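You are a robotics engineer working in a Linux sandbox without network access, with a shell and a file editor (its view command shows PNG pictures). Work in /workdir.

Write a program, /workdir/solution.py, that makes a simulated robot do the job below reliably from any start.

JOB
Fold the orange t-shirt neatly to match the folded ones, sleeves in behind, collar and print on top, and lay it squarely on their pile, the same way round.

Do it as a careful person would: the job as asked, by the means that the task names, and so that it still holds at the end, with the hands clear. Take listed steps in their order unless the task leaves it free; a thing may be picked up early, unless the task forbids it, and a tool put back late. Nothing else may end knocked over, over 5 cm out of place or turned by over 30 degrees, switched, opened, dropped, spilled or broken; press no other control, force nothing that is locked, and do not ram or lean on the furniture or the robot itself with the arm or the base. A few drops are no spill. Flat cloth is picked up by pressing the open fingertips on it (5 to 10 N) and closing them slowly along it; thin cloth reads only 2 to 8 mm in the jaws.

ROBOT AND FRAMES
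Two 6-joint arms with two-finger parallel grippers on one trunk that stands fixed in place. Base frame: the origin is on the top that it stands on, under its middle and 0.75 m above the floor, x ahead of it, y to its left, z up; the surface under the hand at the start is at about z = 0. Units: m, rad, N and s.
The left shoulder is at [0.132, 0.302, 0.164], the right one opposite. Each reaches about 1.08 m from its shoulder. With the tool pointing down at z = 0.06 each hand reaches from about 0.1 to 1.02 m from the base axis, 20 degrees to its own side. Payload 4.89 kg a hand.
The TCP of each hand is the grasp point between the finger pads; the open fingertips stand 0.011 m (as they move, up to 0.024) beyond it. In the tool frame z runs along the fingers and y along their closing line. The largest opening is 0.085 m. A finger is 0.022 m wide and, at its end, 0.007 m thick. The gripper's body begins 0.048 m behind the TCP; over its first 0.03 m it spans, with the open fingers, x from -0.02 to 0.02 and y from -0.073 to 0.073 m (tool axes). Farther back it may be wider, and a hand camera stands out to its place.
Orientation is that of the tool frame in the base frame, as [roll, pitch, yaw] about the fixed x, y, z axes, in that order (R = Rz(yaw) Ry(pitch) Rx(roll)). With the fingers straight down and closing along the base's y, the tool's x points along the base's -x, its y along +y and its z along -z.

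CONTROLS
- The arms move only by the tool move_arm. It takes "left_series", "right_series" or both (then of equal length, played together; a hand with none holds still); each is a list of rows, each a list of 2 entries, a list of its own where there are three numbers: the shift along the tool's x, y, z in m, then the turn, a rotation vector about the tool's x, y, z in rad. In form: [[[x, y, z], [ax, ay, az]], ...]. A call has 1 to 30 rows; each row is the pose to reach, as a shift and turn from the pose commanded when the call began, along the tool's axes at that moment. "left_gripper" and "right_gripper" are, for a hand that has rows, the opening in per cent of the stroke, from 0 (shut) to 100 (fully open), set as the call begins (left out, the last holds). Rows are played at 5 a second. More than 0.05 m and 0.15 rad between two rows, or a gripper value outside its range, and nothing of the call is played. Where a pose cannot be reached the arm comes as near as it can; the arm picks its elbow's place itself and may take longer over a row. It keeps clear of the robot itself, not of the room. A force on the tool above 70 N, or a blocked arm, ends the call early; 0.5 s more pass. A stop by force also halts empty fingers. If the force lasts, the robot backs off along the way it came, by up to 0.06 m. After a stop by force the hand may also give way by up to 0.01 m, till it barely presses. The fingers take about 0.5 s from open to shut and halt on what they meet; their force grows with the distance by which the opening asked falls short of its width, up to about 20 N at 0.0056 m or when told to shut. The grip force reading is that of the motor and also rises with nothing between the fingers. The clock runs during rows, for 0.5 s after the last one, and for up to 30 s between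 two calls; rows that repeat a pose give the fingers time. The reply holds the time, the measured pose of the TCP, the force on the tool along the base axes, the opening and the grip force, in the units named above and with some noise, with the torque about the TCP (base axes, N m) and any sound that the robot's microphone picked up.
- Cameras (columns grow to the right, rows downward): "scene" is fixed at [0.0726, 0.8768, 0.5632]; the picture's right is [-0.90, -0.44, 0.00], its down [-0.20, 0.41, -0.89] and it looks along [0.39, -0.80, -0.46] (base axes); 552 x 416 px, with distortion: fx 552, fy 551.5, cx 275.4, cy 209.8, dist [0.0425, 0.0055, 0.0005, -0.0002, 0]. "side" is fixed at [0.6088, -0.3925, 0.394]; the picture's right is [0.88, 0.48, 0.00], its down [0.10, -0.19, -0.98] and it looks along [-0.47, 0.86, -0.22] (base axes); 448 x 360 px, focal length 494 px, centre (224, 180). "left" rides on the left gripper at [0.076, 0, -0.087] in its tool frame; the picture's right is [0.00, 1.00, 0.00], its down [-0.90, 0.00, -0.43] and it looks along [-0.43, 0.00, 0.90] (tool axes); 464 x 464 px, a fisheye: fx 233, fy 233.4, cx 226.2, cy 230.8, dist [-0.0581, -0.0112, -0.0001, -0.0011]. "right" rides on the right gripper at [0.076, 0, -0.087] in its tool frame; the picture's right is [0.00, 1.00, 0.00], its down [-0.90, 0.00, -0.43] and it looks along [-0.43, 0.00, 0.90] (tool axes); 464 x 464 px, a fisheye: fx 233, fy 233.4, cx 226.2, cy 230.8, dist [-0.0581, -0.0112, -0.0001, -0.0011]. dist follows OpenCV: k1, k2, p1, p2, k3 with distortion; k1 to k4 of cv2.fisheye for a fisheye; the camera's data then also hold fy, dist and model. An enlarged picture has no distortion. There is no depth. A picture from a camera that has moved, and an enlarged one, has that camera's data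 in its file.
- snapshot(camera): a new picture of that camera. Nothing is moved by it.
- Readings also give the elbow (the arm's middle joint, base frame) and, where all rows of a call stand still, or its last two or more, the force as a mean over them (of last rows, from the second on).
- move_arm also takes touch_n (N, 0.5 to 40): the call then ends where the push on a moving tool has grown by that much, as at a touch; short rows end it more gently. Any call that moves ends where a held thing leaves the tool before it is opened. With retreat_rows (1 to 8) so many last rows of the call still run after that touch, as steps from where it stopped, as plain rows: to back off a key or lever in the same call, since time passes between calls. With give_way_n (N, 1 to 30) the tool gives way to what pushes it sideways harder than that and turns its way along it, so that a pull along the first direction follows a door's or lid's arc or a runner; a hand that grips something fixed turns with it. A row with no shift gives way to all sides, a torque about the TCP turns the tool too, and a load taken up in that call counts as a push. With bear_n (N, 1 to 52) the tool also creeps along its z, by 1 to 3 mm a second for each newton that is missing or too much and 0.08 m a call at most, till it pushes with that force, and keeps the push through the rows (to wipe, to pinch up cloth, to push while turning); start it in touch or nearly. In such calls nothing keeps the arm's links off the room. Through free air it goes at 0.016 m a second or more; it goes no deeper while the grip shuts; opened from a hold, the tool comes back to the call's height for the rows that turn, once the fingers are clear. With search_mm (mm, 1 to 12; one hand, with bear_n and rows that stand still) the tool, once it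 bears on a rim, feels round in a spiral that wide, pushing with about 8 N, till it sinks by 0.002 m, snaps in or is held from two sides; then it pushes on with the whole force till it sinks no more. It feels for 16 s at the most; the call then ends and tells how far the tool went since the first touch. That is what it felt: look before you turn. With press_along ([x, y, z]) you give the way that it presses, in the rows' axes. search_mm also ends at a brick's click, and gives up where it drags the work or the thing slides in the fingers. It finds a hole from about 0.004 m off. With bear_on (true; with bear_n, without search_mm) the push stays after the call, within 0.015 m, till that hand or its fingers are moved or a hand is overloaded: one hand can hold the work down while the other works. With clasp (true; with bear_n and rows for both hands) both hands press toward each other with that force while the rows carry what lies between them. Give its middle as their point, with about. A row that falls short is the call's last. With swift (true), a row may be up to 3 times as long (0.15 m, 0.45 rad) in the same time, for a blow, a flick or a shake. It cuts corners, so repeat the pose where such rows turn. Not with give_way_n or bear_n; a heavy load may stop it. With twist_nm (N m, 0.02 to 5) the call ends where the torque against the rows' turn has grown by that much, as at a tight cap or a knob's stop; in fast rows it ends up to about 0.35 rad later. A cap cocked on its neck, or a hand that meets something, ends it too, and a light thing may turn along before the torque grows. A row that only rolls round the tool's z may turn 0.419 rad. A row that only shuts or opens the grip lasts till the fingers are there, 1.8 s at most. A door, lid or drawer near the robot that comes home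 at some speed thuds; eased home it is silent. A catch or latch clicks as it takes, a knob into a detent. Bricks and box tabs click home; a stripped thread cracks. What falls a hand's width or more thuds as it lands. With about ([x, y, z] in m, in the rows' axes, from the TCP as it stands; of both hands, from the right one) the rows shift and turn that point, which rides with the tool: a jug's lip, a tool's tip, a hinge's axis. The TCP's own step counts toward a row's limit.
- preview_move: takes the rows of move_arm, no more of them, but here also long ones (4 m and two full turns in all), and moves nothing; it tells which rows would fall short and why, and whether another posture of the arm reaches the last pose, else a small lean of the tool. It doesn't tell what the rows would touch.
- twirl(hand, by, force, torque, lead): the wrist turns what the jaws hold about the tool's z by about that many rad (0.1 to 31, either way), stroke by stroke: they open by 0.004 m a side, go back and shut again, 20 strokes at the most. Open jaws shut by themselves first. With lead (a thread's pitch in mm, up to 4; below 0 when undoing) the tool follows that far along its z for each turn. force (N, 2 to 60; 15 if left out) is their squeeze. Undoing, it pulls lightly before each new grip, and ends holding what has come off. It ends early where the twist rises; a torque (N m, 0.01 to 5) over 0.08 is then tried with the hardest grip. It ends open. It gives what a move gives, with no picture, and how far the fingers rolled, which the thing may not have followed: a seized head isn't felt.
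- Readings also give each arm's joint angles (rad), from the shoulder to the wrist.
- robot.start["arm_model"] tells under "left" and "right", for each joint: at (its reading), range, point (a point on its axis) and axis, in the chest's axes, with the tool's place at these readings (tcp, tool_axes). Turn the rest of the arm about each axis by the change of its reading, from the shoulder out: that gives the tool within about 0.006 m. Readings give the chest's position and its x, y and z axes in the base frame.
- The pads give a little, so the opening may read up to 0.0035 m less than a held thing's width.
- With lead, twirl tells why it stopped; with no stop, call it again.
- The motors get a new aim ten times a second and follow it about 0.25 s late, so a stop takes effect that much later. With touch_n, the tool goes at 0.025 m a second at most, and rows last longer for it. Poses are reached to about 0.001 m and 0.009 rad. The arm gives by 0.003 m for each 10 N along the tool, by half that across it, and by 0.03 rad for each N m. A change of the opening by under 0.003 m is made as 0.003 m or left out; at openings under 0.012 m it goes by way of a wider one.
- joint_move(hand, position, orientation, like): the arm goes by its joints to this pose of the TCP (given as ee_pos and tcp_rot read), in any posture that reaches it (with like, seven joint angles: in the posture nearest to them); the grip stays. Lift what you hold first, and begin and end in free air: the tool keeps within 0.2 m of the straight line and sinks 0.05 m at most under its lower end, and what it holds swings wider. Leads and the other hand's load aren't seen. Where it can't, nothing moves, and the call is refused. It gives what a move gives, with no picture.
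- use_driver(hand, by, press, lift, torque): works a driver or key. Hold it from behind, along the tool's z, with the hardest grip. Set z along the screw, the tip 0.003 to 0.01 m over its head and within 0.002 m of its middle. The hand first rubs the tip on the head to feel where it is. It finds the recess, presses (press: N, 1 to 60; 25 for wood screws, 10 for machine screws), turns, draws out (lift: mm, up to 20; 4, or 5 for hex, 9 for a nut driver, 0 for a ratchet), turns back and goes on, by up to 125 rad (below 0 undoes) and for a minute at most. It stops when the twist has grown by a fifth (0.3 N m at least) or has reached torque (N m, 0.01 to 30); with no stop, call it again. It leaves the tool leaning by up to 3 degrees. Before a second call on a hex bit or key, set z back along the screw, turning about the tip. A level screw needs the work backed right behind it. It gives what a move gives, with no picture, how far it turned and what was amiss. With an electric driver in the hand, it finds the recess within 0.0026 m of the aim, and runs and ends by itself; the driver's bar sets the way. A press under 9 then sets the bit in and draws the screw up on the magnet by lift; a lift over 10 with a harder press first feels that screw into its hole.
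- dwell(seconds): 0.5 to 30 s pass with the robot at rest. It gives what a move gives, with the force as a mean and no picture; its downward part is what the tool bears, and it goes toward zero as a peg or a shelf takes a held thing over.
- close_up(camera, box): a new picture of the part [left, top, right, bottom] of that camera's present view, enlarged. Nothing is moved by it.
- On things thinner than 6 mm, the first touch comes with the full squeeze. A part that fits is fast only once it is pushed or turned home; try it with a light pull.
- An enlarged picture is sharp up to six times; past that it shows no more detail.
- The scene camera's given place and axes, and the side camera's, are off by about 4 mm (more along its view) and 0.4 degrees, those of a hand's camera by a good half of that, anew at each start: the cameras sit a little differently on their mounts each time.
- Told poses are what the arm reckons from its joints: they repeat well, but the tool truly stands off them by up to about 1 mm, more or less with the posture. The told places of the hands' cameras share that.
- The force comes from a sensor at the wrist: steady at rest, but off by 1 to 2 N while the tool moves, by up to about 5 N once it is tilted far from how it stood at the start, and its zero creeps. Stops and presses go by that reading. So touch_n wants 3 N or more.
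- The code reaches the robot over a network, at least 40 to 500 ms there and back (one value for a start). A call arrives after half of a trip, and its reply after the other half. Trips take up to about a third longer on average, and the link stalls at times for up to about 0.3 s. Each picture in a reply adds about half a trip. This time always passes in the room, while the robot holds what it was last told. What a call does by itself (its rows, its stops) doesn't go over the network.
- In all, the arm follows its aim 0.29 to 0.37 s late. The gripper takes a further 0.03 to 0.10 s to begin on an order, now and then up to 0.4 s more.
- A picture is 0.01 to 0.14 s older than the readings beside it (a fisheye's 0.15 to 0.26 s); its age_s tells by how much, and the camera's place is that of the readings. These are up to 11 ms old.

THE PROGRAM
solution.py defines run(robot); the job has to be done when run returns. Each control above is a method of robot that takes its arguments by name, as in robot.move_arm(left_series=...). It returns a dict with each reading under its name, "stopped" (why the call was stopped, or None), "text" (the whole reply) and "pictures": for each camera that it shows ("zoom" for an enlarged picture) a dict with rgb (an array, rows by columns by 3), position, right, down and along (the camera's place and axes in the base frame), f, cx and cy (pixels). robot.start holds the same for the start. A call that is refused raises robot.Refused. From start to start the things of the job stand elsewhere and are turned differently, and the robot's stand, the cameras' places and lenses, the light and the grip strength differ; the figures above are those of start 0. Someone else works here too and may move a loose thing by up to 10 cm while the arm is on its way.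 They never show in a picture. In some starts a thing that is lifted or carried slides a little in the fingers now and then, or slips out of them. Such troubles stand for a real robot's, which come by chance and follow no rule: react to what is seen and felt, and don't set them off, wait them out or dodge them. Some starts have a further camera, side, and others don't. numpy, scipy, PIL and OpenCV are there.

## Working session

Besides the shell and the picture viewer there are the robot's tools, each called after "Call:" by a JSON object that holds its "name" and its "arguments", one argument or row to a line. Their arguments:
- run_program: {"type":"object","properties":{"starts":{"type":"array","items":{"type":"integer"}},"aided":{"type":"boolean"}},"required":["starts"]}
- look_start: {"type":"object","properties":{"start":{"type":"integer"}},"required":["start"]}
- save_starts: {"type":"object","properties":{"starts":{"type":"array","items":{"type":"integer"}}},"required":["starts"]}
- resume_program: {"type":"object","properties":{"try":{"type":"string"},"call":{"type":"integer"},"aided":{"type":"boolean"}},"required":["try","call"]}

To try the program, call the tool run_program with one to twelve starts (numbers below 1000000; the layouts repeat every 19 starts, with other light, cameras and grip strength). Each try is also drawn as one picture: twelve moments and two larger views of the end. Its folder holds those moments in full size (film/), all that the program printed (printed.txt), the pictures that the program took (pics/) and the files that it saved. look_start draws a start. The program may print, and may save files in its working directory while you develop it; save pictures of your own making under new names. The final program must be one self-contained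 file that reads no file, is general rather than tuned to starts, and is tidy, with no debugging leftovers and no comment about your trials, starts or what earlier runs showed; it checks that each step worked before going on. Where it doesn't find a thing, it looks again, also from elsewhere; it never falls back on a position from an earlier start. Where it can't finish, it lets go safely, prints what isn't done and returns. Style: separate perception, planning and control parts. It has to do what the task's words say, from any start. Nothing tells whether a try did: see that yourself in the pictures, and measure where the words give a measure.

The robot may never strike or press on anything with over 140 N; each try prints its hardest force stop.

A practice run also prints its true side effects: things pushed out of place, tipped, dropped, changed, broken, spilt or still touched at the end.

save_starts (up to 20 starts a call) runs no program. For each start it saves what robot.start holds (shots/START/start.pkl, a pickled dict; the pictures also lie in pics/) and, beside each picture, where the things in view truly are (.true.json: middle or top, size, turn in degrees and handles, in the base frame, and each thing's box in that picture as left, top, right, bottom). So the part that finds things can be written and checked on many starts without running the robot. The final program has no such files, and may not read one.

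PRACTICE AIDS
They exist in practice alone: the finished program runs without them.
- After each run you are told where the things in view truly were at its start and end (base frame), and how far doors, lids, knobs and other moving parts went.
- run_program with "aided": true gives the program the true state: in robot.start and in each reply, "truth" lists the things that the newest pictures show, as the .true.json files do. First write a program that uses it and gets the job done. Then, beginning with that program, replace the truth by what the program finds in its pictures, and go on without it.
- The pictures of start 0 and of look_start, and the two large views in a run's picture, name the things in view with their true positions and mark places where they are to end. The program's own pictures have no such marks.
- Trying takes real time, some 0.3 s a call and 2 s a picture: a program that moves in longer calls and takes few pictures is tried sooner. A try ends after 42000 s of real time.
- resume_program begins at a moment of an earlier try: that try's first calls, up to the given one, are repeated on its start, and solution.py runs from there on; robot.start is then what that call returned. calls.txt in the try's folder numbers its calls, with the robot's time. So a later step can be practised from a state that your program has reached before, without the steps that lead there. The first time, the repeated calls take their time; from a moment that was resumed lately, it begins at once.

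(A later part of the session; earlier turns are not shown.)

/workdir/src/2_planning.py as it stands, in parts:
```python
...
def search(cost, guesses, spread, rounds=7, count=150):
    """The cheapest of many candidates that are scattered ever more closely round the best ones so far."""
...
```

View /workdir/viz/s1035.png

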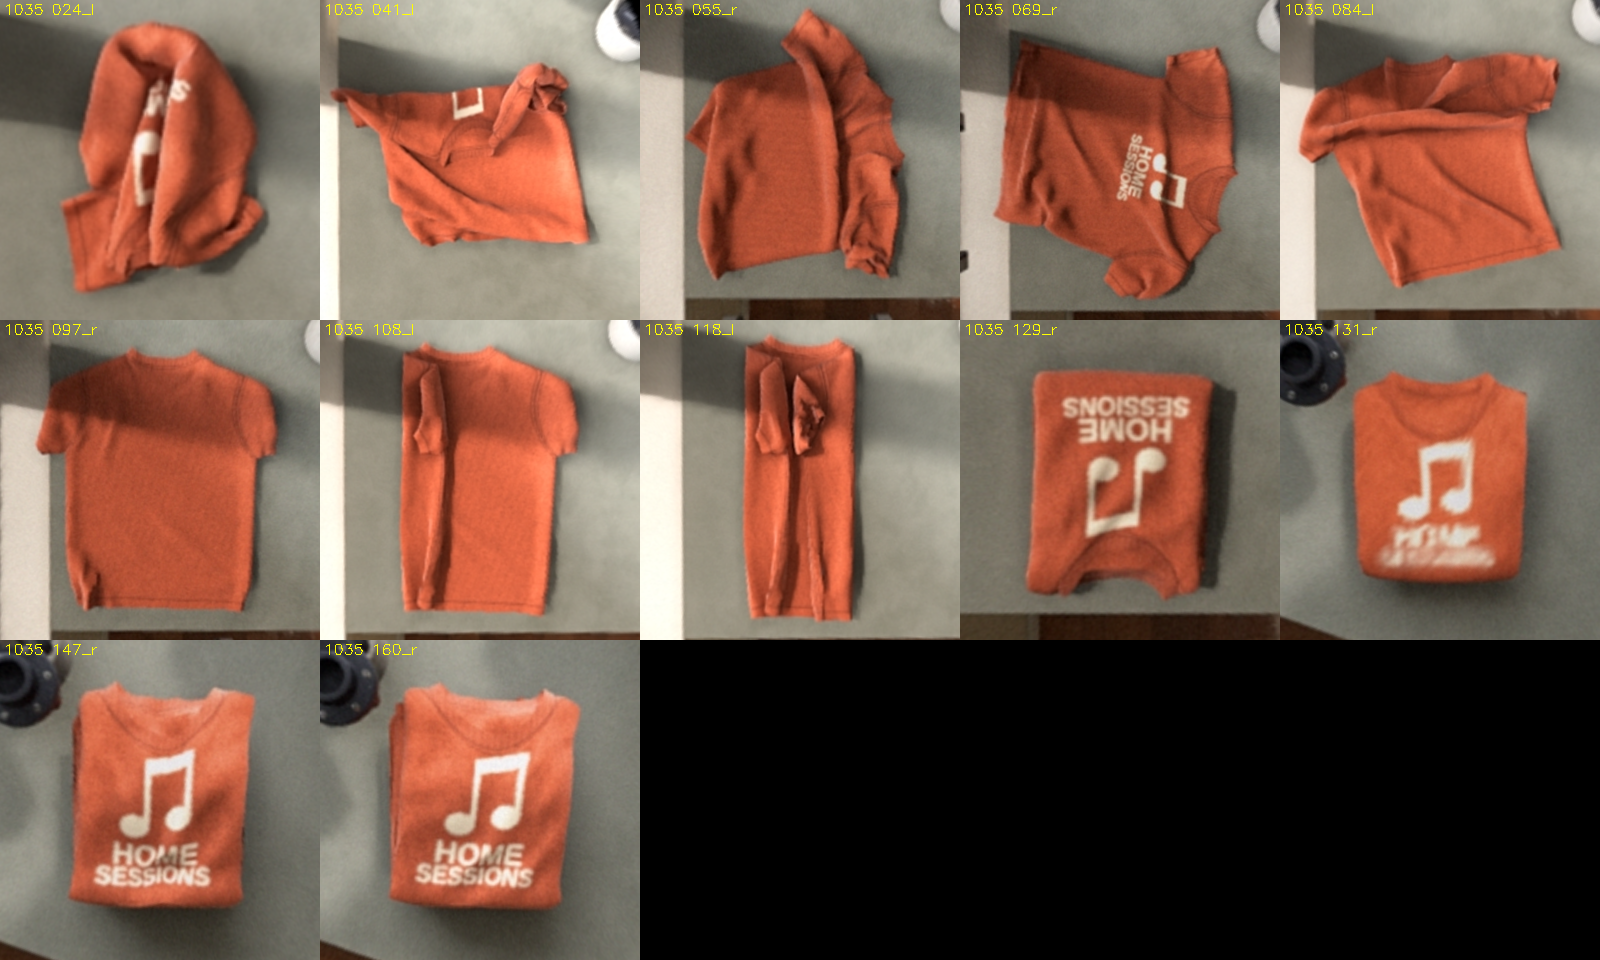

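View /workdir/viz/s3.png

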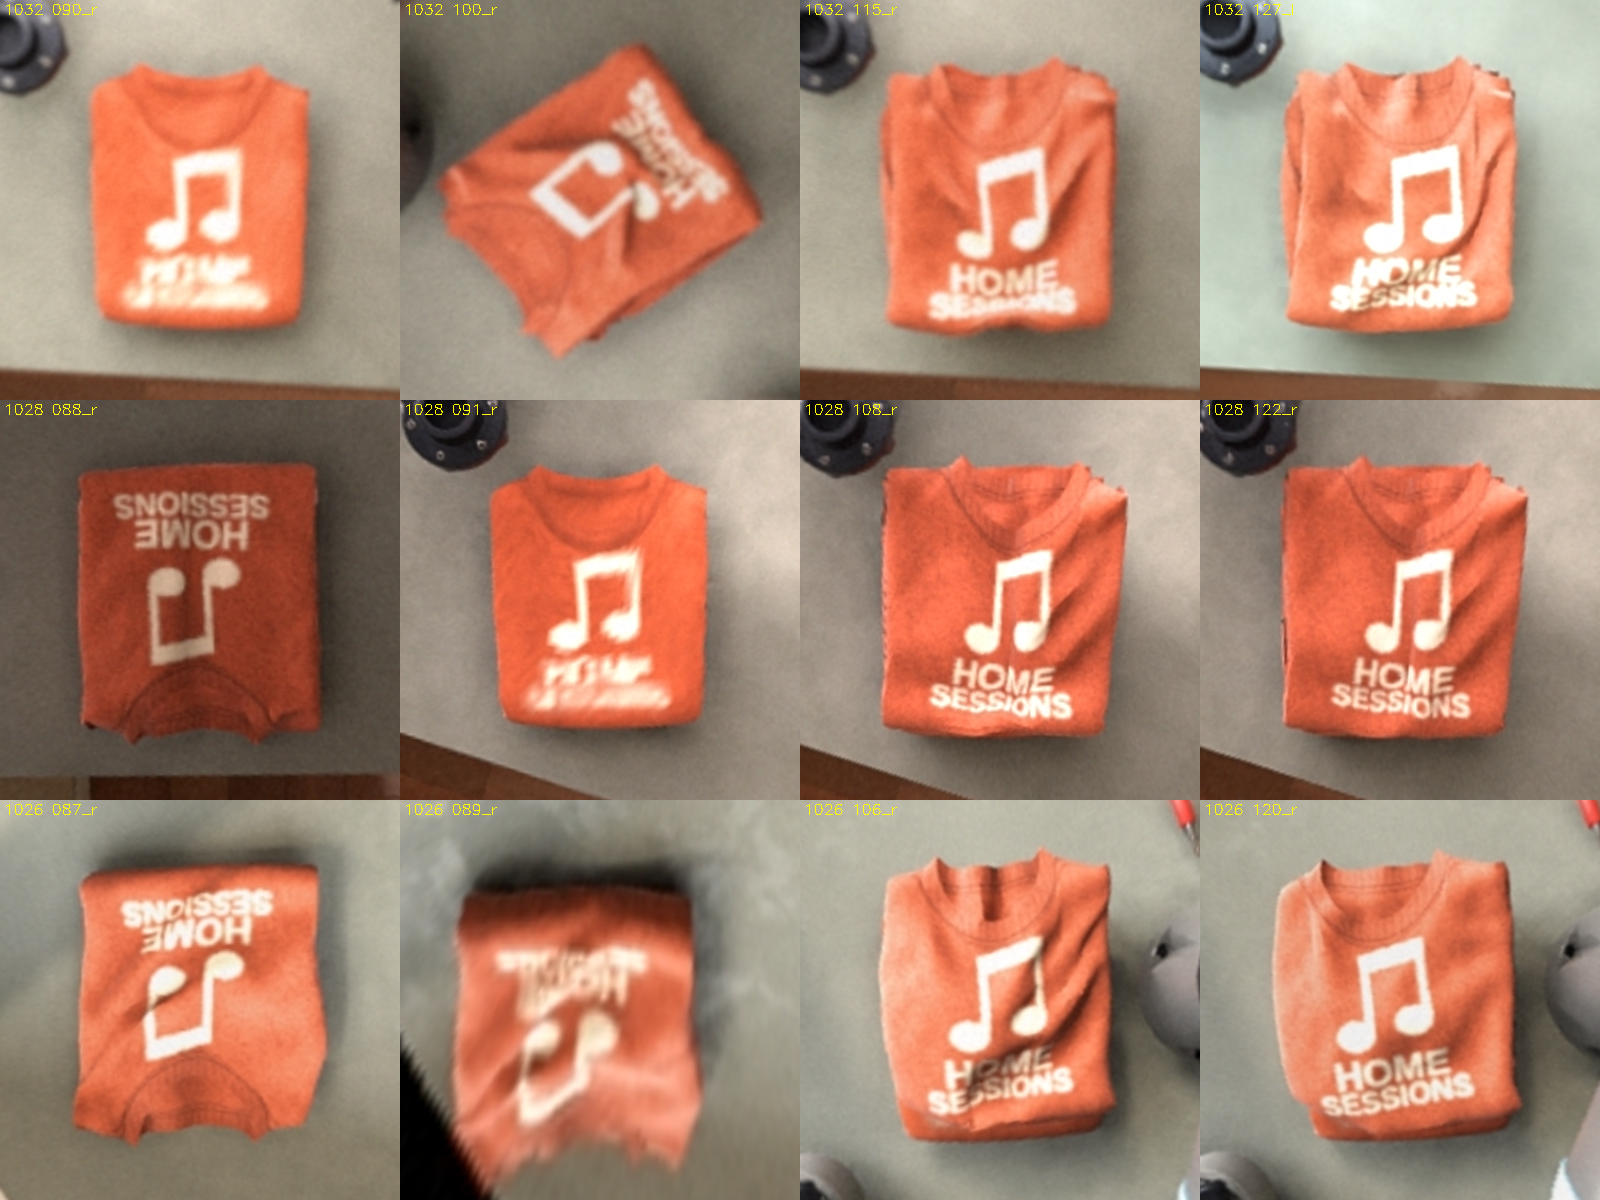

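```bash
cd /workdir && cat src/0_head.py src/3_control.py | head -420
```

```text
"""Fold the orange t-shirt like the folded ones and lay it on their pile.

The shirt is drawn out of its heap, spread face down in a free lane of the table, and folded in from both sides
and then in half. The packet is drawn by its fold onto the pile, steered into line on the way, smoothed, and tucked
in where it hangs over. Every step starts from a new picture, which also checks the step before.

A hand's pose is (x, y, z, yaw, lean x, lean y). At yaw 0 the fingers close along y and the camera rides on
the -x side. The lean is how far the wrist is tipped away from above the fingertips, in rad.
"""

import contextlib
import enum
import itertools
from dataclasses import dataclass

import cv2
import numpy as np
from scipy import ndimage, optimize
from scipy.spatial.transform import Rotation


class Trouble(Exception):
    """A step did not work out; the message says what is amiss."""


class Missed(Trouble):
    """The cloth was not there to be taken where it had been seen, and nothing was done with it."""


# ======================================================================================================
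# Geometry of the robot and the shirt
# ======================================================================================================

UP = np.array([0.0, 0.0, 1.0])
FINGERS_DOWN = np.diag([-1.0, 1.0, -1.0])
QUARTER = np.pi / 2

HANDS = ("left", "right")
OTHER = {"left": "right", "right": "left"}
SIDE = {"left": 1.0, "right": -1.0}
SHOULDER = {hand: np.array([0.06, 0.42 * SIDE[hand], 0.164]) for hand in HANDS}
UPPER_ARM, FOREARM, WRIST_OFFSET, WRIST_LINK, TOOL_LENGTH = 0.425, 0.392, 0.134, 0.1, 0.242
STROKE, CLOSED_TIPS = 0.085, 0.024
CAMERA_PLACE = np.array([0.076, 0.0, -0.087])
CAMERA_AXIS = np.array([-0.43, 0.0, 0.903])

# The balls that stand for each link, from the arm's foot to its wrist: their number and their radius, and
# the berth that the robot keeps between them and its other parts.
LINK_BALLS = (3, 4, 9, 4, 9, 4, 3, 4)
LINK_RADII = np.repeat((0.072, 0.06, 0.052, 0.06, 0.042, 0.042, 0.042, 0.042), LINK_BALLS)
LINK_BERTHS = np.repeat((0.02, 0.024, 0.02, 0.008, 0.02, 0.03, 0.006, 0.003), (3, 4, 13, 6, 1, 2, 4, 7))
# Balls for the gripper and its camera: x, y, z in the tool frame, how y follows the opening, and radius.
GRIPPER = np.array(
    [[0.0, side * y, z, side * follow, radius] for side in (-1, 1) for y, z, follow, radius in
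     ((0.004, 0.006, 0.5, 0.014), (0.006, -0.014, 0.5, 0.016), (0.016, -0.04, 0.43, 0.019),
      (0.036, -0.066, 0.17, 0.022), (0.015, -0.08, 0.0, 0.03))]
    + [[0.04, 0.0, -0.11, 0.0, 0.022], [0.078, 0.0, -0.097, 0.0, 0.026]])
BALL_RADII = np.append(LINK_RADII, GRIPPER[:, 4])
BERTH_RADII = np.append(LINK_RADII + LINK_BERTHS, GRIPPER[:, 4])
FOOT_BALLS, NEAR_BALLS, ARM_BALLS, WRIST_BALLS = slice(0, 3), slice(0, 16), slice(7, None), slice(29, None)

# The post between the arms, its foot and its bracket, as capsules: two ends and a radius.
POST = (((-0.007, 0.0, 0.1), (-0.217, 0.0, 1.0), 0.018),
        ((0.0, 0.0, 0.0), (0.0, 0.0, 0.025), 0.052),
        ((0.052, 0.0, 0.095), (-0.03, 0.0, 0.095), 0.028),
        ((-0.06, 0.0, 0.1), (-0.068, 0.0, 0.1), 0.034))

# The window stands this far beyond the table's edge, and its handle within these heights.
WINDOW_SETBACK, HANDLE_SETBACK, HANDLE_HEIGHTS = 0.125, 0.072, (0.29, 0.46)

# Half of the flat shirt's outline without the sleeves: along from the hem, and across from the middle.
HEM_HALF, BODY_LENGTH, ARMPIT = 0.155, 0.435, 0.255
BODY_SIDE = ((0.0, HEM_HALF), (ARMPIT, 0.16))
SHOULDER_LINE = ((0.435, 0.055), (0.403, 0.125))
SLEEVE_MIDDLE, SLEEVE_END = 0.315, 0.215
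FOLD_LINE, SHOULDER_PINCH, HEAP_SPAN = 0.092, 0.075, 0.26
PRINT_MIDDLE, PRINT_SIZE, PACKET_SIZE = (0.285, 0.0), np.array([0.14, 0.09]), (0.215, 0.18)
COLLAR_HALF, COLLAR_TIPS, PILE_TOP = 0.05, 0.012, 0.042
# Heights at which the outlines show.
FLAT_LEVEL, PACKET_LEVEL, PILE_LEVEL, STACKED_LEVEL = 0.004, 0.012, 0.032, 0.05


def unit(angle):
    return np.stack([np.cos(angle), np.sin(angle)], axis=-1)


def heading(vector):
    return np.arctan2(vector[..., 1], vector[..., 0])


def length(vector):
    return np.linalg.norm(vector, axis=-1)


def wrap(angle):
    return (angle + np.pi) % (2 * np.pi) - np.pi


def turned(points, angle):
    points = np.asarray(points, float)
    return points[..., :1] * unit(angle) + points[..., 1:] * unit(angle + QUARTER)


def shortfall(value, wanted):
    return np.maximum(wanted - value, 0.0)


@dataclass
class Frame:
    """A place and a direction on the table; its coordinates run along that direction and to its left."""

    origin: np.ndarray
    angle: float

    def to_base(self, local):
        return self.origin + turned(local, self.angle)

    def to_local(self, points):
        return turned(points - self.origin, -self.angle)

    def pose(self, along, across, z, yaw=0.0, lean=(0.0, 0.0)):
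        return np.array([*self.to_base((along, across)), z, self.angle + yaw, *turned(lean, self.angle)])


@dataclass
class Packet:
    """A folded shirt: its frame lies in its middle and points to its collar."""

    frame: Frame
    size: np.ndarray

    def corners(self, grow=0.0):
        return self.frame.to_base(np.array([(1, 1), (-1, 1), (-1, -1), (1, -1)]) * (self.size / 2 + grow))


def tool_axes(poses):
    """Rotation matrices of the tool for poses of any leading shape."""
    flat = poses.reshape(-1, 6)
    zero = np.zeros(len(flat))
    lean = Rotation.from_rotvec(np.stack([-flat[:, 5], flat[:, 4], zero], axis=-1))
    yaw = Rotation.from_rotvec(np.stack([zero, zero, flat[:, 3]], axis=-1))
    return ((lean * yaw).as_matrix() @ FINGERS_DOWN).reshape(poses.shape[:-1] + (3, 3))


def fingertip_reach(opening, lean):
    """How far the lowest edge of the fingertips lies under the TCP."""
    beyond = np.sqrt(0.057 ** 2 - (opening / 2 - 0.005) ** 2) - 0.033
    return beyond * np.cos(lean) + 0.011 * np.sin(lean)


def swing_to(hand, places):
    """The direction from a shoulder to these places. An arm gets behind itself by way of the robot's middle."""
    middle = -SIDE[hand] * QUARTER / 2
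    return middle + wrap(heading(places[..., :2] - SHOULDER[hand][:2]) - middle)


def arm_balls(hand, poses, opening=0.045):
    """Centres of the balls that stand for an arm at these poses, and how far it is from its joints' limits."""
    side, shoulder = SIDE[hand], SHOULDER[hand]
    tcp, axes = poses[..., :3], tool_axes(poses)
    fingers = axes[..., 2]
    wrist = tcp - TOOL_LENGTH * fingers
    span = length((wrist - shoulder)[..., :2])
    swing = swing_to(hand, wrist) + side * np.arcsin(WRIST_OFFSET / np.maximum(span, WRIST_OFFSET))
    out = np.stack([np.cos(swing), np.sin(swing), 0 * swing], axis=-1)
    inward = side * np.cross(out, UP)

    def raised(angle):
        return np.cos(angle)[..., None] * out + np.sin(angle)[..., None] * UP

    knuckle = wrist - WRIST_LINK * raised(np.arctan2((fingers * out).sum(-1), -fingers[..., 2]))
    ahead, above = ((knuckle - shoulder) * out).sum(-1), knuckle[..., 2] - shoulder[2]
    reach = np.hypot(ahead, above)
    bend = np.clip((UPPER_ARM ** 2 + reach ** 2 - FOREARM ** 2) / (2 * UPPER_ARM * reach), -1, 1)
    elbow = shoulder + UPPER_ARM * raised(np.arctan2(above, ahead) + np.arccos(bend))
    forearm_end, shoulder = knuckle - WRIST_OFFSET * inward, shoulder + 0 * out
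    ends = ((shoulder - 0.13 * UP, shoulder + 0.01 * UP), (shoulder, shoulder + 0.15 * inward),
            (shoulder + 0.138 * inward, elbow + 0.138 * inward), (elbow + 0.15 * inward, elbow),
            (elbow + 0.007 * inward, forearm_end + 0.007 * inward), (forearm_end - 0.01 * inward, knuckle),
            (1.15 * knuckle - 0.15 * wrist, wrist), (wrist - 0.015 * fingers, tcp - 0.11 * fingers))
    links = [np.linspace(first, last, count, axis=-2) for (first, last), count in zip(ends, LINK_BALLS)]
    gripper = GRIPPER[:, :3] + opening * np.outer(GRIPPER[:, 3], (0, 1, 0))
    gripper = tcp[..., None, :] + gripper @ np.swapaxes(axes, -1, -2)
    roll = np.abs(swing - poses[..., 3])
    slack = np.min([0.83 - reach, reach - 0.11, span - 0.13, 0.15 * (3.05 - roll)], axis=0)
    return np.concatenate(links + [gripper], axis=-2), slack


def post_gap(points):
    gaps = []
    for first, last, radius in POST:
        axis, offset = np.subtract(last, first), points - first
        along = np.clip(offset @ axis / (axis @ axis), 0, 1)
        gaps.append(length(offset - along[..., None] * axis) - radius)
    return np.min(gaps, axis=0)


def ball_gap(centres, radii, other_centres, other_radii):
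    """The least gap between two sets of balls."""
    a, b = centres.astype(np.float32), other_centres.astype(np.float32)
    squares = (a * a).sum(-1)[..., None] + (b * b).sum(-1)[..., None, :] - 2 * a @ np.swapaxes(b, -1, -2)
    return (np.sqrt(np.maximum(squares, 0)) - (radii[:, None] + other_radii).astype(np.float32)).min(axis=(-1, -2))


# ======================================================================================================
# Control
# ======================================================================================================

EMPTY, WELL_FILLED, PINCH_FORCE, TAUT_FORCE = 0.0005, 0.0013, 6.0, 3.0
LOOKING_OPENING, MOST_STEERING, PAT_DEPTH = 0.05, 0.04, 0.01
SLIPPED, TOUCHED = "left the tool", "as much as was asked"


def part(paths, rows):
    return {hand: path[rows] for hand, path in paths.items()}


def raised(poses, by):
    return {hand: shifted_up(pose, by) for hand, pose in poses.items()}


class Arms:
    """Both arms and their grippers, moved through poses in the base frame."""

    def __init__(self, robot):
        self.robot, self.reading = robot, robot.start
        self.poses = {hand: self.measured(hand) for hand in HANDS}
        self.let_go_at = None

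    def measured(self, hand):
        axes = Rotation.from_euler("xyz", self.reading[f"{hand}_tcp_rot"]).as_matrix()
        lean = np.arccos(np.clip(-axes[2, 2], -1, 1)) * unit(heading(-axes[:, 2]))
        upright = FINGERS_DOWN @ tool_axes(np.array([0, 0, 0, 0, *lean])).T @ axes
        joints = self.reading[f"{hand}_joint angles"]
        roughly = SIDE[hand] * (joints[6] - joints[0])
        return np.array([*self.reading[f"{hand}_ee_pos"], roughly + wrap(heading(-upright[:, 0]) - roughly), *lean])

    def opening(self, hand):
        return self.reading[f"{hand}_opening"]

    def push(self, hand):
        return self.reading[f"{hand}_force"][2]

    def view(self, hand, level):
        picture = self.robot.snapshot(camera=hand)["pictures"][hand]
        return View(picture, [arm_balls(arm, self.poses[arm], self.opening(arm))[0] for arm in HANDS], level)

    def play(self, paths, opening, manner):
        """One call through as many of these rows as it takes. Returns how many were played."""
        series = {}
        for hand, rows in paths.items():
            axes = tool_axes(self.poses[hand])
            turns = Rotation.from_matrix(axes.T @ tool_axes(rows)).as_rotvec()
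            series[hand] = np.stack([(rows[:, :3] - self.poses[hand][:3]) @ axes, turns], axis=1)
        jumps = np.max([length(np.diff(rows[:, 1], axis=0)) for rows in series.values()], axis=0) > 0.149
        count = min(1 + np.argmax([*jumps, True]), 30)
        call = {f"{hand}_series": rows[:count].tolist() for hand, rows in series.items()}
        if opening is not None:
            call |= {f"{hand}_gripper": 100 * opening / STROKE for hand in paths}
        self.reading = self.robot.move_arm(**call, **manner)
        measured = {hand: self.measured(hand) for hand in paths}
        if self.reading["stopped"]:
            count = 1 + np.argmin(sum(length(paths[hand][:count] - measured[hand]) for hand in paths))
        for hand, rows in paths.items():
            pose, error = rows[count - 1].copy(), measured[hand] - rows[count - 1]
            if self.reading["stopped"] or "bear_n" in manner or length(error[:3]) > 0.004:
                pose[:3] = measured[hand][:3]
            if length(error[3:]) > 0.02:
                pose[3:] = measured[hand][3:]
            self.poses[hand] = pose
        if self.reading["stopped"] and not any(reason in self.reading["stopped"] for reason in (SLIPPED, TOUCHED)):
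            raise Trouble("a hand was stopped on its way")
        return count

    def follow(self, paths, opening=None, **manner):
        """Moves the hands through their knots. Returns None, or what is left of the paths after a stop."""
        hands, knots = list(paths), np.stack([np.atleast_2d(path) for path in paths.values()], axis=1)
        while len(knots):
            knots = subdivide([[self.poses[hand] for hand in hands], *knots])[1:]
            count = self.play(dict(zip(hands, knots.swapaxes(0, 1))), opening, manner)
            if self.reading["stopped"]:
                return dict(zip(hands, knots[min(count, len(knots) - 1):].swapaxes(0, 1)))
            knots, opening = knots[count:], None
        return None

    def hold(self, hands, opening=None, rows=1, **manner):
        self.follow({hand: [self.poses[hand]] * rows for hand in hands}, opening, **manner)

    def travel(self, goal, table, opening):
        """Takes the empty hands to these poses and lets them come to rest. Returns whether they got there."""
        for attempt in range(3):
            if attempt:
                self.follow(plan_retreat(self.poses, table))
            paths = plan_transit(self.poses, goal, table) or {hand: [pose] for hand, pose in self.poses.items()}
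            self.follow({hand: [*path[1:], path[-1]] for hand, path in paths.items()}, opening)
            if all(length(self.poses[hand][:3] - pose[:3]) < 0.02 for hand, pose in goal.items()):
                return True
        return False

    def pinch(self, poses, opening, force, by_feel):
        """Presses the open fingertips on flat cloth and closes them along it."""
        unloaded = {hand: self.push(hand) for hand in poses}
        heights = {hand: fingertip_reach(opening, length(pose[4:])) + 0.002 for hand, pose in poses.items()}
        self.follow({hand: [(*pose[:2], heights[hand] + above, *pose[3:]) for above in (0.012, 0.0)]
                     for hand, pose in poses.items()}, opening, **({"touch_n": force - 2} if by_feel else {}))
        light = [hand for hand in poses if self.push(hand) - unloaded[hand] < force / 2]
        if by_feel:
            self.hold(poses, rows=7, bear_n=force)
            self.hold(poses, 0.0, rows=4, bear_n=force)
            return
        if light:
            self.hold(light, bear_n=force)
        self.follow(raised({hand: self.poses[hand] for hand in poses}, 0.002), 0.0)

    def holding(self, hands):
        return [hand for hand in hands if EMPTY < self.opening(hand) < 0.03]

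    def grasp(self, poses, opening, grip):
        """Takes the cloth at these poses, a heap as it stands and flat cloth by pinching."""
        empty = poses
        for attempt, enough in enumerate((WELL_FILLED, WELL_FILLED, EMPTY)):
            if attempt:
                self.follow(raised(empty, 0.02), opening)
            if grip is Grip.CLUTCH and attempt < 2:
                self.follow(raised(empty, -0.035 * attempt))
                self.hold(empty, 0.0)
            else:
                self.pinch(empty, min(opening, 0.05), PINCH_FORCE + 2 * attempt, grip is Grip.FEEL)
            empty = {hand: pose for hand, pose in poses.items() if self.opening(hand) < enough}
            if not empty:
                return
        self.hold(poses, opening)
        self.follow(raised(poses, 0.09))
        raise Missed("the fingers came up empty")

    def convey(self, paths, all_hands=False):
        """Carries the cloth along these paths for as long as one hand has it, or all hands where that is asked.
        Returns whether every hand has kept it."""
        rest, kept = self.follow(paths), True
        while rest is not None:
            if all_hands or not self.holding(paths):
                return False
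            rest, kept = self.follow(rest), False
        return kept and len(self.holding(paths)) == len(paths)

    def stretch(self, paths, table):
        """Lifts the cloth and draws the hands apart till it is taut. Returns the rest of the paths for that width."""
        apart = length((paths["left"] - paths["right"])[:, :2])
        top, widest = np.argmax(paths["left"][:, 2]), np.argmax(apart > apart.max() - 1e-6)
        if self.convey(part(paths, slice(top + 1))) and widest > top:
            self.follow(part(paths, slice(top + 1, widest + 1)), touch_n=TAUT_FORCE)
        taut = length((self.poses["left"] - self.poses["right"])[:2])
        return narrowed(part(paths, slice(max(top, widest), None)), max(taut - 0.02, 0.16), table)

    def steer(self, paths, pile, table):
        """Draws the packet over the pile's edge, with halts to see how its tail runs. Returns the rest of the
        path, bent so that the tail falls in line. It gets half of the way there by itself."""
        (hand, planned), = paths.items()
        path, row, shift = planned, 0, 0.0
        for halt in steering_halts(planned, pile):
            self.convey({hand: [*path[row:halt + 1], path[halt]]})
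            if not self.holding(paths):
                break
            offset = tail_offset(self.view(hand, PACKET_LEVEL), table, pile)
            row, shift = halt + 1, np.clip((shift - offset) / 2, -MOST_STEERING, MOST_STEERING)
            path = np.vstack([path[:row], steered(hand, planned[row:], shift, pile, table)])
        return {hand: path[row:]}

    def smooth(self, hand, path, narrow, wide):
        """Sets the fingers lightly on the cloth at every other pose, spreads them along it, and pats it there."""
        sinking = fingertip_reach(narrow, 0.0) - fingertip_reach(wide, 0.0) + PAT_DEPTH
        for above, spot in zip(path[1:-2:2], path[2:-2:2]):
            self.follow({hand: [above, *(shifted_up(spot, by) for by in (0.03, 0.012, 0.0, 0.0))]}, narrow)
            self.follow({hand: [*(shifted_up(spot, by) for by in (0.0, 0.0, 0.0, -sinking, -sinking)), above]}, wide)
        self.follow({hand: path[-1]})

    def touch(self, move, carry):
        """Smooths or pushes the cloth without taking hold of it."""
        for hand, path in carry.paths.items():
            if move.grip is Grip.SMOOTH:
                self.smooth(hand, path, move.opening, move.release)
            else:
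                self.follow({hand: path[1:]})

    def carry(self, move, carry, table):
        """Takes the cloth, carries it and lets it go. Returns whether it stayed in the fingers."""
        self.grasp(part(carry.paths, 1), move.opening, move.grip)
        paths = part(carry.paths, slice(2, None))
        if move.stretch:
            paths = self.stretch(paths, table)
        if move.steer_by is not None:
            paths = self.steer(paths, move.steer_by, table)
        kept = bool(self.holding(paths)) and self.convey(part(paths, slice(-2)), move.undo_on_slip)
        if move.undo_on_slip and not kept and self.holding(paths):
            paths = way_back(carry.paths, self.poses)
            self.convey(part(paths, slice(-2)))
        if self.holding(paths):
            self.release(part(paths, slice(-2, None)), move.release)
        else:
            self.release({hand: lifted(self.poses[hand], CLEAR_HEIGHT) for hand in paths}, move.release)
        return kept

    def release(self, way_out, opening):
        self.let_go_at = np.mean([self.poses[hand][:2] for hand in way_out], axis=0)
        self.hold(way_out, opening)
        self.follow(way_out)

    def let_go(self):
        """Lowers whatever the hands hold onto the table, opens them and lifts them clear."""
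        holding = self.holding(HANDS)
        if holding:
            with contextlib.suppress(Trouble):
                self.follow({hand: self.poses[hand] * (1, 1, 0, 1, 1, 1) + (0, 0, 0.07, 0, 0, 0) for hand in holding})
        with contextlib.suppress(Trouble):
            self.release({hand: lifted(pose, CLEAR_HEIGHT) for hand, pose in self.poses.items()}, LOOKING_OPENING)


# ======================================================================================================
# The job
# ======================================================================================================
```

```bash
cd /workdir && cat src/0_head.py src/3_control.py | tail -n +421
```

```text
LOOKOUTS = {"left": [(0.36, 0.36, 0.42, 0, 0, 0)], "right": [(0.3, 0.04, 0.42, 0, 0, 0)]}
LOOKOUT_BEHIND = {"right": [(0.22, -0.12, 0.45, 0, 0.09, 0), (0.1, -0.16, 0.46, 0, 0.26, 0)]}
BERTHS = (0.0, 0.02, 0.04, 0.06)
NEAT, SQUARE_ENOUGH, TUCKABLE = 0.022, 0.03, 0.055


class Job:
    """The steps of the job. Each looks first, and the next look checks what it did."""

    def __init__(self, robot):
        self.arms = Arms(robot)
        self.table = self.room = self.lane = self.shirt = None
        self.just_shifted = False

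    def look(self, places, level, tried=()):
        hand, poses = plan_view(places, self.arms.poses, self.table, tried)
        self.arms.travel(poses, self.table, LOOKING_OPENING)
        return self.arms.view(hand, level), poses[hand]

    def find(self, places, level, without=None):
        """The cloth nearest to these places. Where it is missing or partly hidden, it looks from elsewhere."""
        found, tried = [], []
        for _ in range(3):
            view, pose = self.look(places, level, tried)
            middle, tried = places.mean(0), tried + [pose]
            cloths = [cloth for cloth in find_cloths(view, self.table, without) if length(cloth.centre - middle) < 0.35]
            if not cloths:
                places = middle + 1.4 * (places - middle)
                continue
            found.append(min(cloths, key=lambda cloth: length(cloth.centre - middle)))
            if found[-1].unseen < 0.02:
                break
            places = found[-1].surroundings(0.05)
        if not found:
            raise Trouble("the cloth is nowhere to be seen")
        return min(found, key=lambda cloth: cloth.unseen)

    def find_shirt(self, places, level=FLAT_LEVEL):
        self.shirt = self.find(places, level, self.room.pile)
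        return self.shirt

    def find_pile(self):
        """Measures the pile anew, in case it has been shifted."""
        pile = self.room.pile
        for margin in (0.03, 0.1):
            seen = fit_packet(self.find(pile.corners(margin), PILE_LEVEL), pile.frame.angle)
            if seen is not None and length(seen.frame.origin - pile.frame.origin) < 0.15:
                self.room.pile = seen
                return

    def overview(self):
        views = []
        for lookouts in (LOOKOUTS, LOOKOUT_BEHIND):
            self.arms.follow({hand: knots + knots[-1:] for hand, knots in lookouts.items()}, STROKE)
            views += [self.arms.view(hand, 0.0) for hand in lookouts]
        return views

    def survey(self):
        """Finds the table, the pile, the shirt and what else lies about, and picks the lane."""
        views = self.overview()
        self.table = find_table(views)
        glimpses = [cloth for view in views for cloth in find_cloths(view, self.table)]
        glimpses.sort(key=lambda cloth: cloth.unseen)
        elsewhere = [place for place in 0.4 * unit(np.arange(8) * np.pi / 4) if self.table.inside(place) > 0]
        spots = [cloth.surroundings(0.02) for cloth in glimpses] + [around(place, 0.2) for place in elsewhere]
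        pile, known = None, []
        for spot in spots:
            unexplored = all(length(spot.mean(0) - cloth.centre) > 0.12 for cloth in known)
            if unexplored and (pile is None or self.shirt is None):
                with contextlib.suppress(Trouble):
                    known.append(self.find(spot, PILE_LEVEL))
                    packet = fit_packet(known[-1])
                    pile, self.shirt = pile or packet, self.shirt or (None if packet else known[-1])
        if pile is None or self.shirt is None:
            raise Trouble("the pile was not found" if pile is None else "the shirt was not found")
        self.room = Room(self.table, pile, distance_from(find_clutter(views, self.table, glimpses)))
        self.lane = plan_lane(self.room)

    def approach(self, moves):
        """Takes the hands above the first of these moves for which there is room. Returns it and its carry."""
        move, carry = plan_carry(moves, self.arms.poses, self.table)
        if not self.arms.travel(part(carry.paths, 0) | carry.standby, self.table, move.opening):
            raise Missed("a hand could not get to its place")
        return move, carry

    def perform(self, *moves):
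        """Makes one of these moves, unless a last look shows that the shirt has been shifted. Returns whether the
        cloth stayed in the fingers, and where they let go."""
        move, carry = self.approach(moves)
        hand, path = next(iter(carry.paths.items()))
        self.just_shifted = not self.just_shifted and has_moved(
            self.shirt, self.arms.view(hand, self.shirt.view.level), self.table, path[1, :2])
        if self.just_shifted:
            raise Missed("the shirt was shifted")
        return self.arms.carry(move, carry, self.table), self.arms.let_go_at

    def spread(self):
        """Works the shirt till it lies flat and face down in the lane. Returns its frame."""
        whole_lane = self.lane.to_base([*grid((-0.02, 0.15, 0.32), (-0.23, 0.23)), (0.46, -0.15), (0.46, 0.15)])
        face_up, misses = False, 0
        for _ in range(8):
            frame, misfit = find_lie(self.shirt, self.lane)
            just_turned, face_up = face_up, misfit < NEARLY_FLAT and is_face_up(self.shirt, frame)
            if misfit < FLAT and lie_apart(frame, self.lane) < 0.08 and not (face_up or just_turned):
                return frame
            moves = plan_spreading(self.shirt, frame if misfit < NEARLY_FLAT else None, self.lane, self.room)
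            try:
                kept, place = self.perform(*moves[max(misses - 1, 0) % len(moves):])
                self.find_shirt(whole_lane if kept else around(place, 0.22))
                misses = 0
            except Missed:
                self.find_shirt(self.shirt.surroundings(0.08), self.shirt.view.level)
                misses += 1
        raise Trouble("the shirt could not be spread flat")

    def fold_sides(self, frame, folded):
        """Folds both sides and their sleeves onto the back, and whatever sticks out after that. Both folds go by
        the same middle line unless the shirt has shifted between them. Returns the shirt's frame."""
        misfit = 0.0
        for side in (1, -1, 1):
            for _ in range(3):
                edges = (overhangs if side in folded else side_edges)(self.shirt, frame, side)
                if not edges:
                    break
                moves = [plan_side_fold(edges, self.shirt.inner, frame, side, self.room, berth) for berth in BERTHS]
                with contextlib.suppress(Missed):
                    self.perform(*moves)
                    folded = {*folded, side}
                seen, misfit = fit_shirt(self.find_shirt(self.shirt.surroundings(0.02)), frame, folded)
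                if misfit < 0.03 and (len(folded) != 1 or lie_apart(seen, frame) > 0.025):
                    frame = seen if folded else plan_middle_line(self.shirt, seen)
        if misfit > 0.03 or len(folded) < 2:
            raise Trouble("the sides could not be folded in")
        return frame

    def fold(self, frame):
        """Folds the sides in and then the upper half over the lower one. Returns the packet."""
        frame, folded = plan_middle_line(self.shirt, frame), set()
        for _ in range(3):
            frame, folded = self.fold_sides(frame, folded), {1, -1}
            places = self.shirt.surroundings(0.03)
            with contextlib.suppress(Missed):
                move = plan_half_fold(shoulder_edges(self.shirt, frame), collar_end(self.shirt, frame), frame)
                if self.perform(move)[0]:
                    places = frame.to_base(grid((-0.04, 0.26), (-0.12, 0.12)))
            packet = fit_packet(self.find_shirt(places, PACKET_LEVEL), frame.angle + np.pi)
            if packet is not None:
                return packet
            frame, misfit = fit_shirt(self.shirt, frame, folded)
            if misfit > 0.04:
                break
        raise Trouble("the shirt could not be folded in half")

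    def spread_and_fold(self):
        """Begins anew from the spreading where a fold has gone wrong."""
        for _ in range(2):
            with contextlib.suppress(Trouble):
                return self.fold(self.spread())
            self.arms.let_go()
            self.find_shirt(self.shirt.surroundings(0.05))
        return self.fold(self.spread())

    def find_stack(self, packet):
        """Looks at the pile together with the packet that lies on it."""
        self.shirt = self.find(np.vstack([self.room.pile.corners(0.04), packet.corners(0.04)]), STACKED_LEVEL)
        return self.shirt

    def stack(self, packet):
        """Draws the packet onto the pile, in as many stages as it takes."""
        self.find_pile()
        for _ in range(5):
            tow = plan_tow(packet, self.room)
            with contextlib.suppress(Missed):
                packet = towed(packet, tow, self.perform(tow)[1])
            if self.room.off_pile(packet.frame.origin) > 0.09:
                packet = fit_packet(self.find_shirt(packet.corners(0.07), PACKET_LEVEL), packet.frame.angle)
            else:
                packet = by_its_collar(self.find_stack(packet), packet, self.room.pile)
            if packet is None:
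                raise Trouble("the folded shirt came apart on its way to the pile")
            if length(packet.frame.origin - self.room.pile.frame.origin) < 0.035:
                return
        raise Trouble("the folded shirt could not be brought onto the pile")

    def square_up(self):
        """Smooths the packet and tucks in what hangs over the pile, as far as there is room for that."""
        pile = self.room.pile
        with contextlib.suppress(Trouble):
            self.arms.touch(*self.approach([plan_smoothing(pile)]))
        overhang, place, side = worst_overhang(self.find_stack(pile), pile)
        before = TUCKABLE
        with contextlib.suppress(Trouble):
            for _ in range(2):
                if NEAT < overhang < before:
                    self.arms.touch(*self.approach([plan_tuck(place, side, pile)]))
                    before = overhang - 0.002
                    overhang, place, side = worst_overhang(self.find_stack(pile), pile)
        if overhang > SQUARE_ENOUGH:
            raise Trouble("the shirt does not lie squarely on the pile")


def run(robot):
    job = Job(robot)
    try:
        job.survey()
        job.stack(job.spread_and_fold())
        job.square_up()
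    except (Trouble, robot.Refused) as trouble:
        job.arms.let_go()
        print(f"Not done: {trouble}.")
```

```bash
cd /workdir && grep -n "^def \|^class " src/1_perception.py src/2_planning.py | awk -F: '{printf "%s:%s %s\n", substr($1,5,1), $2, $3}' | cut -c1-70 | paste -sd' ' | fold -w 4000; python - <<'EOF'
import re
def show(f,names):
    s=open(f).read()
    for n in names:
        m=re.search(r'^def %s\(.*?(?=^\S)'%n,s+'\nX',re.S|re.M)
        print(m.group(0).rstrip()+'\n')
show('/workdir/src/1_perception.py',['side_edges','overhangs','shoulder_edges','collar_end','fit_shirt','find_lie'])
show('/workdir/src/2_planning.py',['plan_side_fold','plan_middle_line','plan_half_fold','plan_spreading','plan_smoothing','plan_tuck'])
EOF
```

```text
1:13 def sample(image, points) 1:19 def morph(mask, operation, radius) 1:24 def distance_from(mask) 1:30 def box_distance(local, size) 1:35 def hidden(camera, points, balls, radii) 1:43 class View 1:71 class Table 1:89 def table_direction(views) 1:107 def find_edge(views, angle) 1:134 def find_table(views) 1:140 class Cloth 1:161 def redder_than_table(view, table) 1:166 def cloth_colours(view, table) 1:181 def find_cloths(view, table, without=None) 1:191 def find_clutter(views, table, cloths) 1:202 def has_moved(cloth, view, table, place) 1:209 def fit_packet(cloth, expected=None) 1:226 def find_cuff(heap) 1:238 def shirt_outline(folded) 1:251 def fit_shirt(cloth, guess=None, folded=()) 1:264 def find_lie(cloth, expected) 1:271 def lie_apart(frame, other) 1:277 def is_face_up(cloth, frame) 1:282 def hem_corners(cloth, frame) 1:287 def find_hem(cloth) 1:312 def collar_middle(cloth, frame) 1:320 def side_edges(cloth, frame, side) 1:329 def overhangs(cloth, frame, side) 1:340 def shoulder_edges(cloth, frame) 1:347 def collar_end(cloth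, frame) 1:353 def tail_offset(view, table, pile) 1:369 def by_its_collar(stack, packet, pile) 1:379 def worst_overhang(stack, pile) 2:15 class Room 2:39 class Grip(enum.Enum) 2:52 class Move 2:69 class Carry 2:78 def grid(along, across) 2:82 def around(place, margin) 2:86 def search(cost, guesses, spread, rounds=7, count=150) 2:97 def subdivide(knots, rows=1) 2:106 def shifted_up(poses, by) 2:110 def lifted(pose, height) 2:116 def crowding(gap) 2:120 def arm_gap(hand, poses, table) 2:132 def arms_apart(balls, other_balls) 2:136 def both_gaps(poses, table) 2:142 def waypoints(hand, first, last) 2:151 def plan_transit(start, goal, table) 2:181 def plan_retreat(poses, table) 2:192 def camera_of(poses) 2:197 def plan_standby(hand, pose, other_poses, table, watched=None) 2:218 def plan_view(places, poses, table, tried=()) 2:246 class Leaning 2:275 def lean_together(leanings) 2:285 def with_leaving(track) 2:293 def way_back(paths, poses) 2:300 def carries_of(tracks, table, grip=Grip.PINCH) 2:312 def best_carry(move, poses, table) 2:325 def plan_carry(moves, poses, table) 2:340 def narrowed(paths, apart, table) 2:349 def plan_lane(room) 2:386 def plan_draw_out(heap, lane, room) 2:396 def pair_tracks(left, right, lane, way, yaw) 2:409 def plan_corner_lift(cloth, side, lane, room) 2:421 def plan_turn_over(cloth, frame, side, lane, room) 2:427 def plan_hem_lift(cloth, hem, lane, room) 2:437 def plan_spreading(cloth, frame, lane, room) 2:451 def plan_middle_line(cloth, frame) 2:457 def turn_choices(turns, count) 2:462 def fold_track(first, last, yaw, rise, landing, rows) 2:471 def tucked_allowance(along, across) 2:477 def plan_side_fold(edges, cloth, frame, side, room, berth=0.0) 2:494 def plan_half_fold(shoulders, collar, frame) 2:509 def tow_course(packet, room) 2:547 def plan_tow(packet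, room) 2:565 def way_left(path) 2:571 def steering_halts(path, pile) 2:579 def steered(hand, path, shift, pile, table) 2:592 def towed(packet, tow, place) 2:599 def plan_smoothing(pile) 2:608 def plan_tuck(place, side, pile)
def side_edges(cloth, frame, side):
    """The hem's corner and the sleeve's end on one side of the spread shirt, in its frame."""
    outline = frame.to_local(cloth.outline)
    corner = outline[np.argmax(outline @ (-1, side))] + (0.012, 0.0)
    off_sleeve = np.abs(outline[:, 0] - SLEEVE_MIDDLE)
    sleeve = outline[off_sleeve < off_sleeve.min() + 0.025]
    return [corner, sleeve[np.argmax(side * sleeve[:, 1])]]

def overhangs(cloth, frame, side):
    """Where cloth sticks out beyond the fold line of one side: at most one place on each half, in its frame."""
    outline = frame.to_local(cloth.outline)
    beyond = outline[(side * outline[:, 1] > FOLD_LINE + 0.018) & (outline[:, 0] < 0.38)]
    if not len(beyond):
        return []
    farthest = beyond[np.argmax(side * beyond[:, 1])]
    others = beyond[np.abs(beyond[:, 0] - farthest[0]) > 0.2]
    return [farthest] + ([others[np.argmax(side * others[:, 1])]] if len(others) else [])

def shoulder_edges(cloth, frame):
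    """The upper edge of the narrow-folded shirt on both sides of its collar, in its frame."""
    outline = frame.to_local(cloth.outline)
    return [(outline[np.abs(outline[:, 1] - across) < 0.004, 0].max(initial=0.38), across)
            for across in (SHOULDER_PINCH, -SHOULDER_PINCH)]

def collar_end(cloth, frame):
    """How far the collar of the narrow-folded shirt reaches from the hem."""
    outline = frame.to_local(cloth.outline)
    return min(outline[np.abs(outline[:, 1]) < 0.07, 0].max(initial=BODY_LENGTH - 0.025), BODY_LENGTH + 0.015)

def fit_shirt(cloth, guess=None, folded=()):
    """The frame of the spread shirt, from its hem toward its collar, and how far the outline is off at worst."""
    distance, outline = distance_from(cloth.mask), shirt_outline(folded)
    angles = np.radians(np.arange(0, 360, 20)) if guess is None else [guess.angle]
    starts = [[*(cloth.centre - 0.225 * unit(angle)), angle] for angle in angles]
    starts += [] if guess is None else [[*guess.origin, guess.angle]]
    fits = [optimize.least_squares(lambda pose: sample(distance, Frame(pose[:2], pose[2]).to_base(outline)), start,
                                   loss="soft_l1", f_scale=0.004, x_scale=(1, 1, 5), diff_step=1e-4)
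            for start in starts]
    best = min(fits, key=lambda fit: fit.cost)
    return Frame(best.x[:2], wrap(best.x[2])), np.percentile(np.abs(best.fun), 96)

def find_lie(cloth, expected):
    """The frame of a shirt that may lie any way round, and its misfit. A rumpled shirt looks much the same from
    both ends, so the expected frame stands unless another fits well."""
    near, anywhere = fit_shirt(cloth, expected), fit_shirt(cloth)
    return anywhere if near[1] > NEARLY_FLAT or anywhere[1] < min(FLAT, near[1] - 0.002) else near

def plan_side_fold(edges, cloth, frame, side, room, berth=0.0):
    """Fold one side over its fold line by these places on its edge, given in the shirt's frame, or by other points
    of the cloth. The hem's corner always goes in by a whole flap. Fingers that are turned to close across the flap
    gather it up, so they take it less far."""
    def track(edge, first, turn):
        along, across = frame.to_local(first)
        flap = max(side * across - FOLD_LINE, HEM_HALF - EDGE_BITE - FOLD_LINE if along < 0.05 else 0.01)
        inward = flap + tucked_allowance(*edge) - min(0.05 * np.sin(turn) ** 2, flap)
        last = frame.to_base((along, side * (FOLD_LINE - inward)))
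        return fold_track(first, last, frame.angle + turn, 0.8 * max(flap, 0.02), 0.036, 10)

    bites = frame.to_base(np.subtract(edges, (0.0, EDGE_BITE * side)))
    pinches = [room.pinchable(bite, cloth, berth) for bite in bites]
    choices = turn_choices((0.0, -0.4, 0.4, QUARTER), len(edges))
    return Move([list(map(track, edges, pinches, turns)) for turns in choices], 0.035, 0.03, cost_limit=3.0)

def plan_middle_line(cloth, frame):
    """The frame by which the sides are folded. It runs through the collar, and allows for the whole shirt being drawn
    a little to the left when that side is folded first."""
    return Frame(frame.to_base((0.0, FOLDING_DRIFT)), frame.angle + heading(collar_middle(cloth, frame)))

def plan_half_fold(shoulders, collar, frame):
    """Bring the shoulders, given in the shirt's frame, over till the collar's end lies just beyond the hem. The outer
    fingertips are tipped down to the table, and the hands may be turned toward the corners."""
    def track(along, across, turn):
        side = np.sign(across)
        first, last = frame.to_base([(along - 0.012, across), (collar - 0.006 - along, across + 0.006 * side)])
        poses = fold_track(first, last, frame.angle + QUARTER + side * turn, 0.09, 0.048, 18)
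        poses[:, 4:] += np.outer(np.linspace(0.12, 0.0, len(poses)), unit(frame.angle + side * turn))
        return poses

    choices = turn_choices((0.0, 0.4, -0.35, 0.8), 2)
    options = [[track(*shoulder, turn) for shoulder, turn in zip(shoulders, turns)] for turns in choices]
    return Move(options, 0.04, 0.06, reluctance=0.25, undo_on_slip=True)

def plan_spreading(cloth, frame, lane, room):
    """Moves that may bring the shirt nearer to lying flat and face down in the lane, the most promising first.
    The frame is given where it lies nearly flat."""
    if cloth.span < HEAP_SPAN:
        return [plan_draw_out(cloth, lane, room)]
    hem, moves = find_hem(cloth) if frame is None else hem_corners(cloth, frame), []
    if hem is not None and np.cos(heading(hem[1] - hem[0]) + QUARTER - lane.angle) > -0.35:
        moves = [plan_hem_lift(cloth, hem, lane, room)]
        if frame is not None and is_face_up(cloth, frame):
            moves = [plan_turn_over(cloth, frame, side, lane, room) for side in (1, -1)]
    moves += [plan_corner_lift(cloth, lane.angle + np.pi + turn, lane, room) for turn in (0.0, 0.7, -0.7)]
    return moves + [plan_draw_out(cloth, lane, room)]

def plan_smoothing(pile):
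    """Smooth the packet on the pile from its middle line outward, at places from its fold toward its collar. The
    track has a pose above each place and one on it."""
    z = PILE_TOP + 0.016 + fingertip_reach(SMOOTHING_OPENING, 0.0)
    track = np.array([pile.frame.pose(along, 0.0, z + above)
                      for along in (-0.08, -0.04, 0.0, 0.05) for above in (0.05, 0.0)])
    return Move([[track[:2 * count]] for count in (4, 3, 2)], SMOOTHING_OPENING, STROKE, Grip.SMOOTH, reluctance=3.0)

def plan_tuck(place, side, pile):
    """Push cloth that hangs over this side of the pile back onto it, with the open fingers side by side."""
    frame = Frame(pile.frame.origin, pile.frame.angle + side * QUARTER)
    (out, across), (edge, half) = frame.to_local(place), np.roll(pile.size / 2, side)
    inmost = edge - 0.006 + 1.5 * COLLAR_TIPS * (side == 0)
    z = PILE_TOP + 0.007 + fingertip_reach(TUCKING_OPENING, 0.0)
    options = [[np.array([frame.pose(along, np.clip(across, inset - half, half - inset), z)
                          for along in (*np.linspace(out + 0.03, inmost, 6), inmost, inmost + 0.015)])]
               for inset in (0.04, 0.06, 0.08)]
    return Move(options, TUCKING_OPENING, TUCKING_OPENING, Grip.PUSH, reluctance=3.0)
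```

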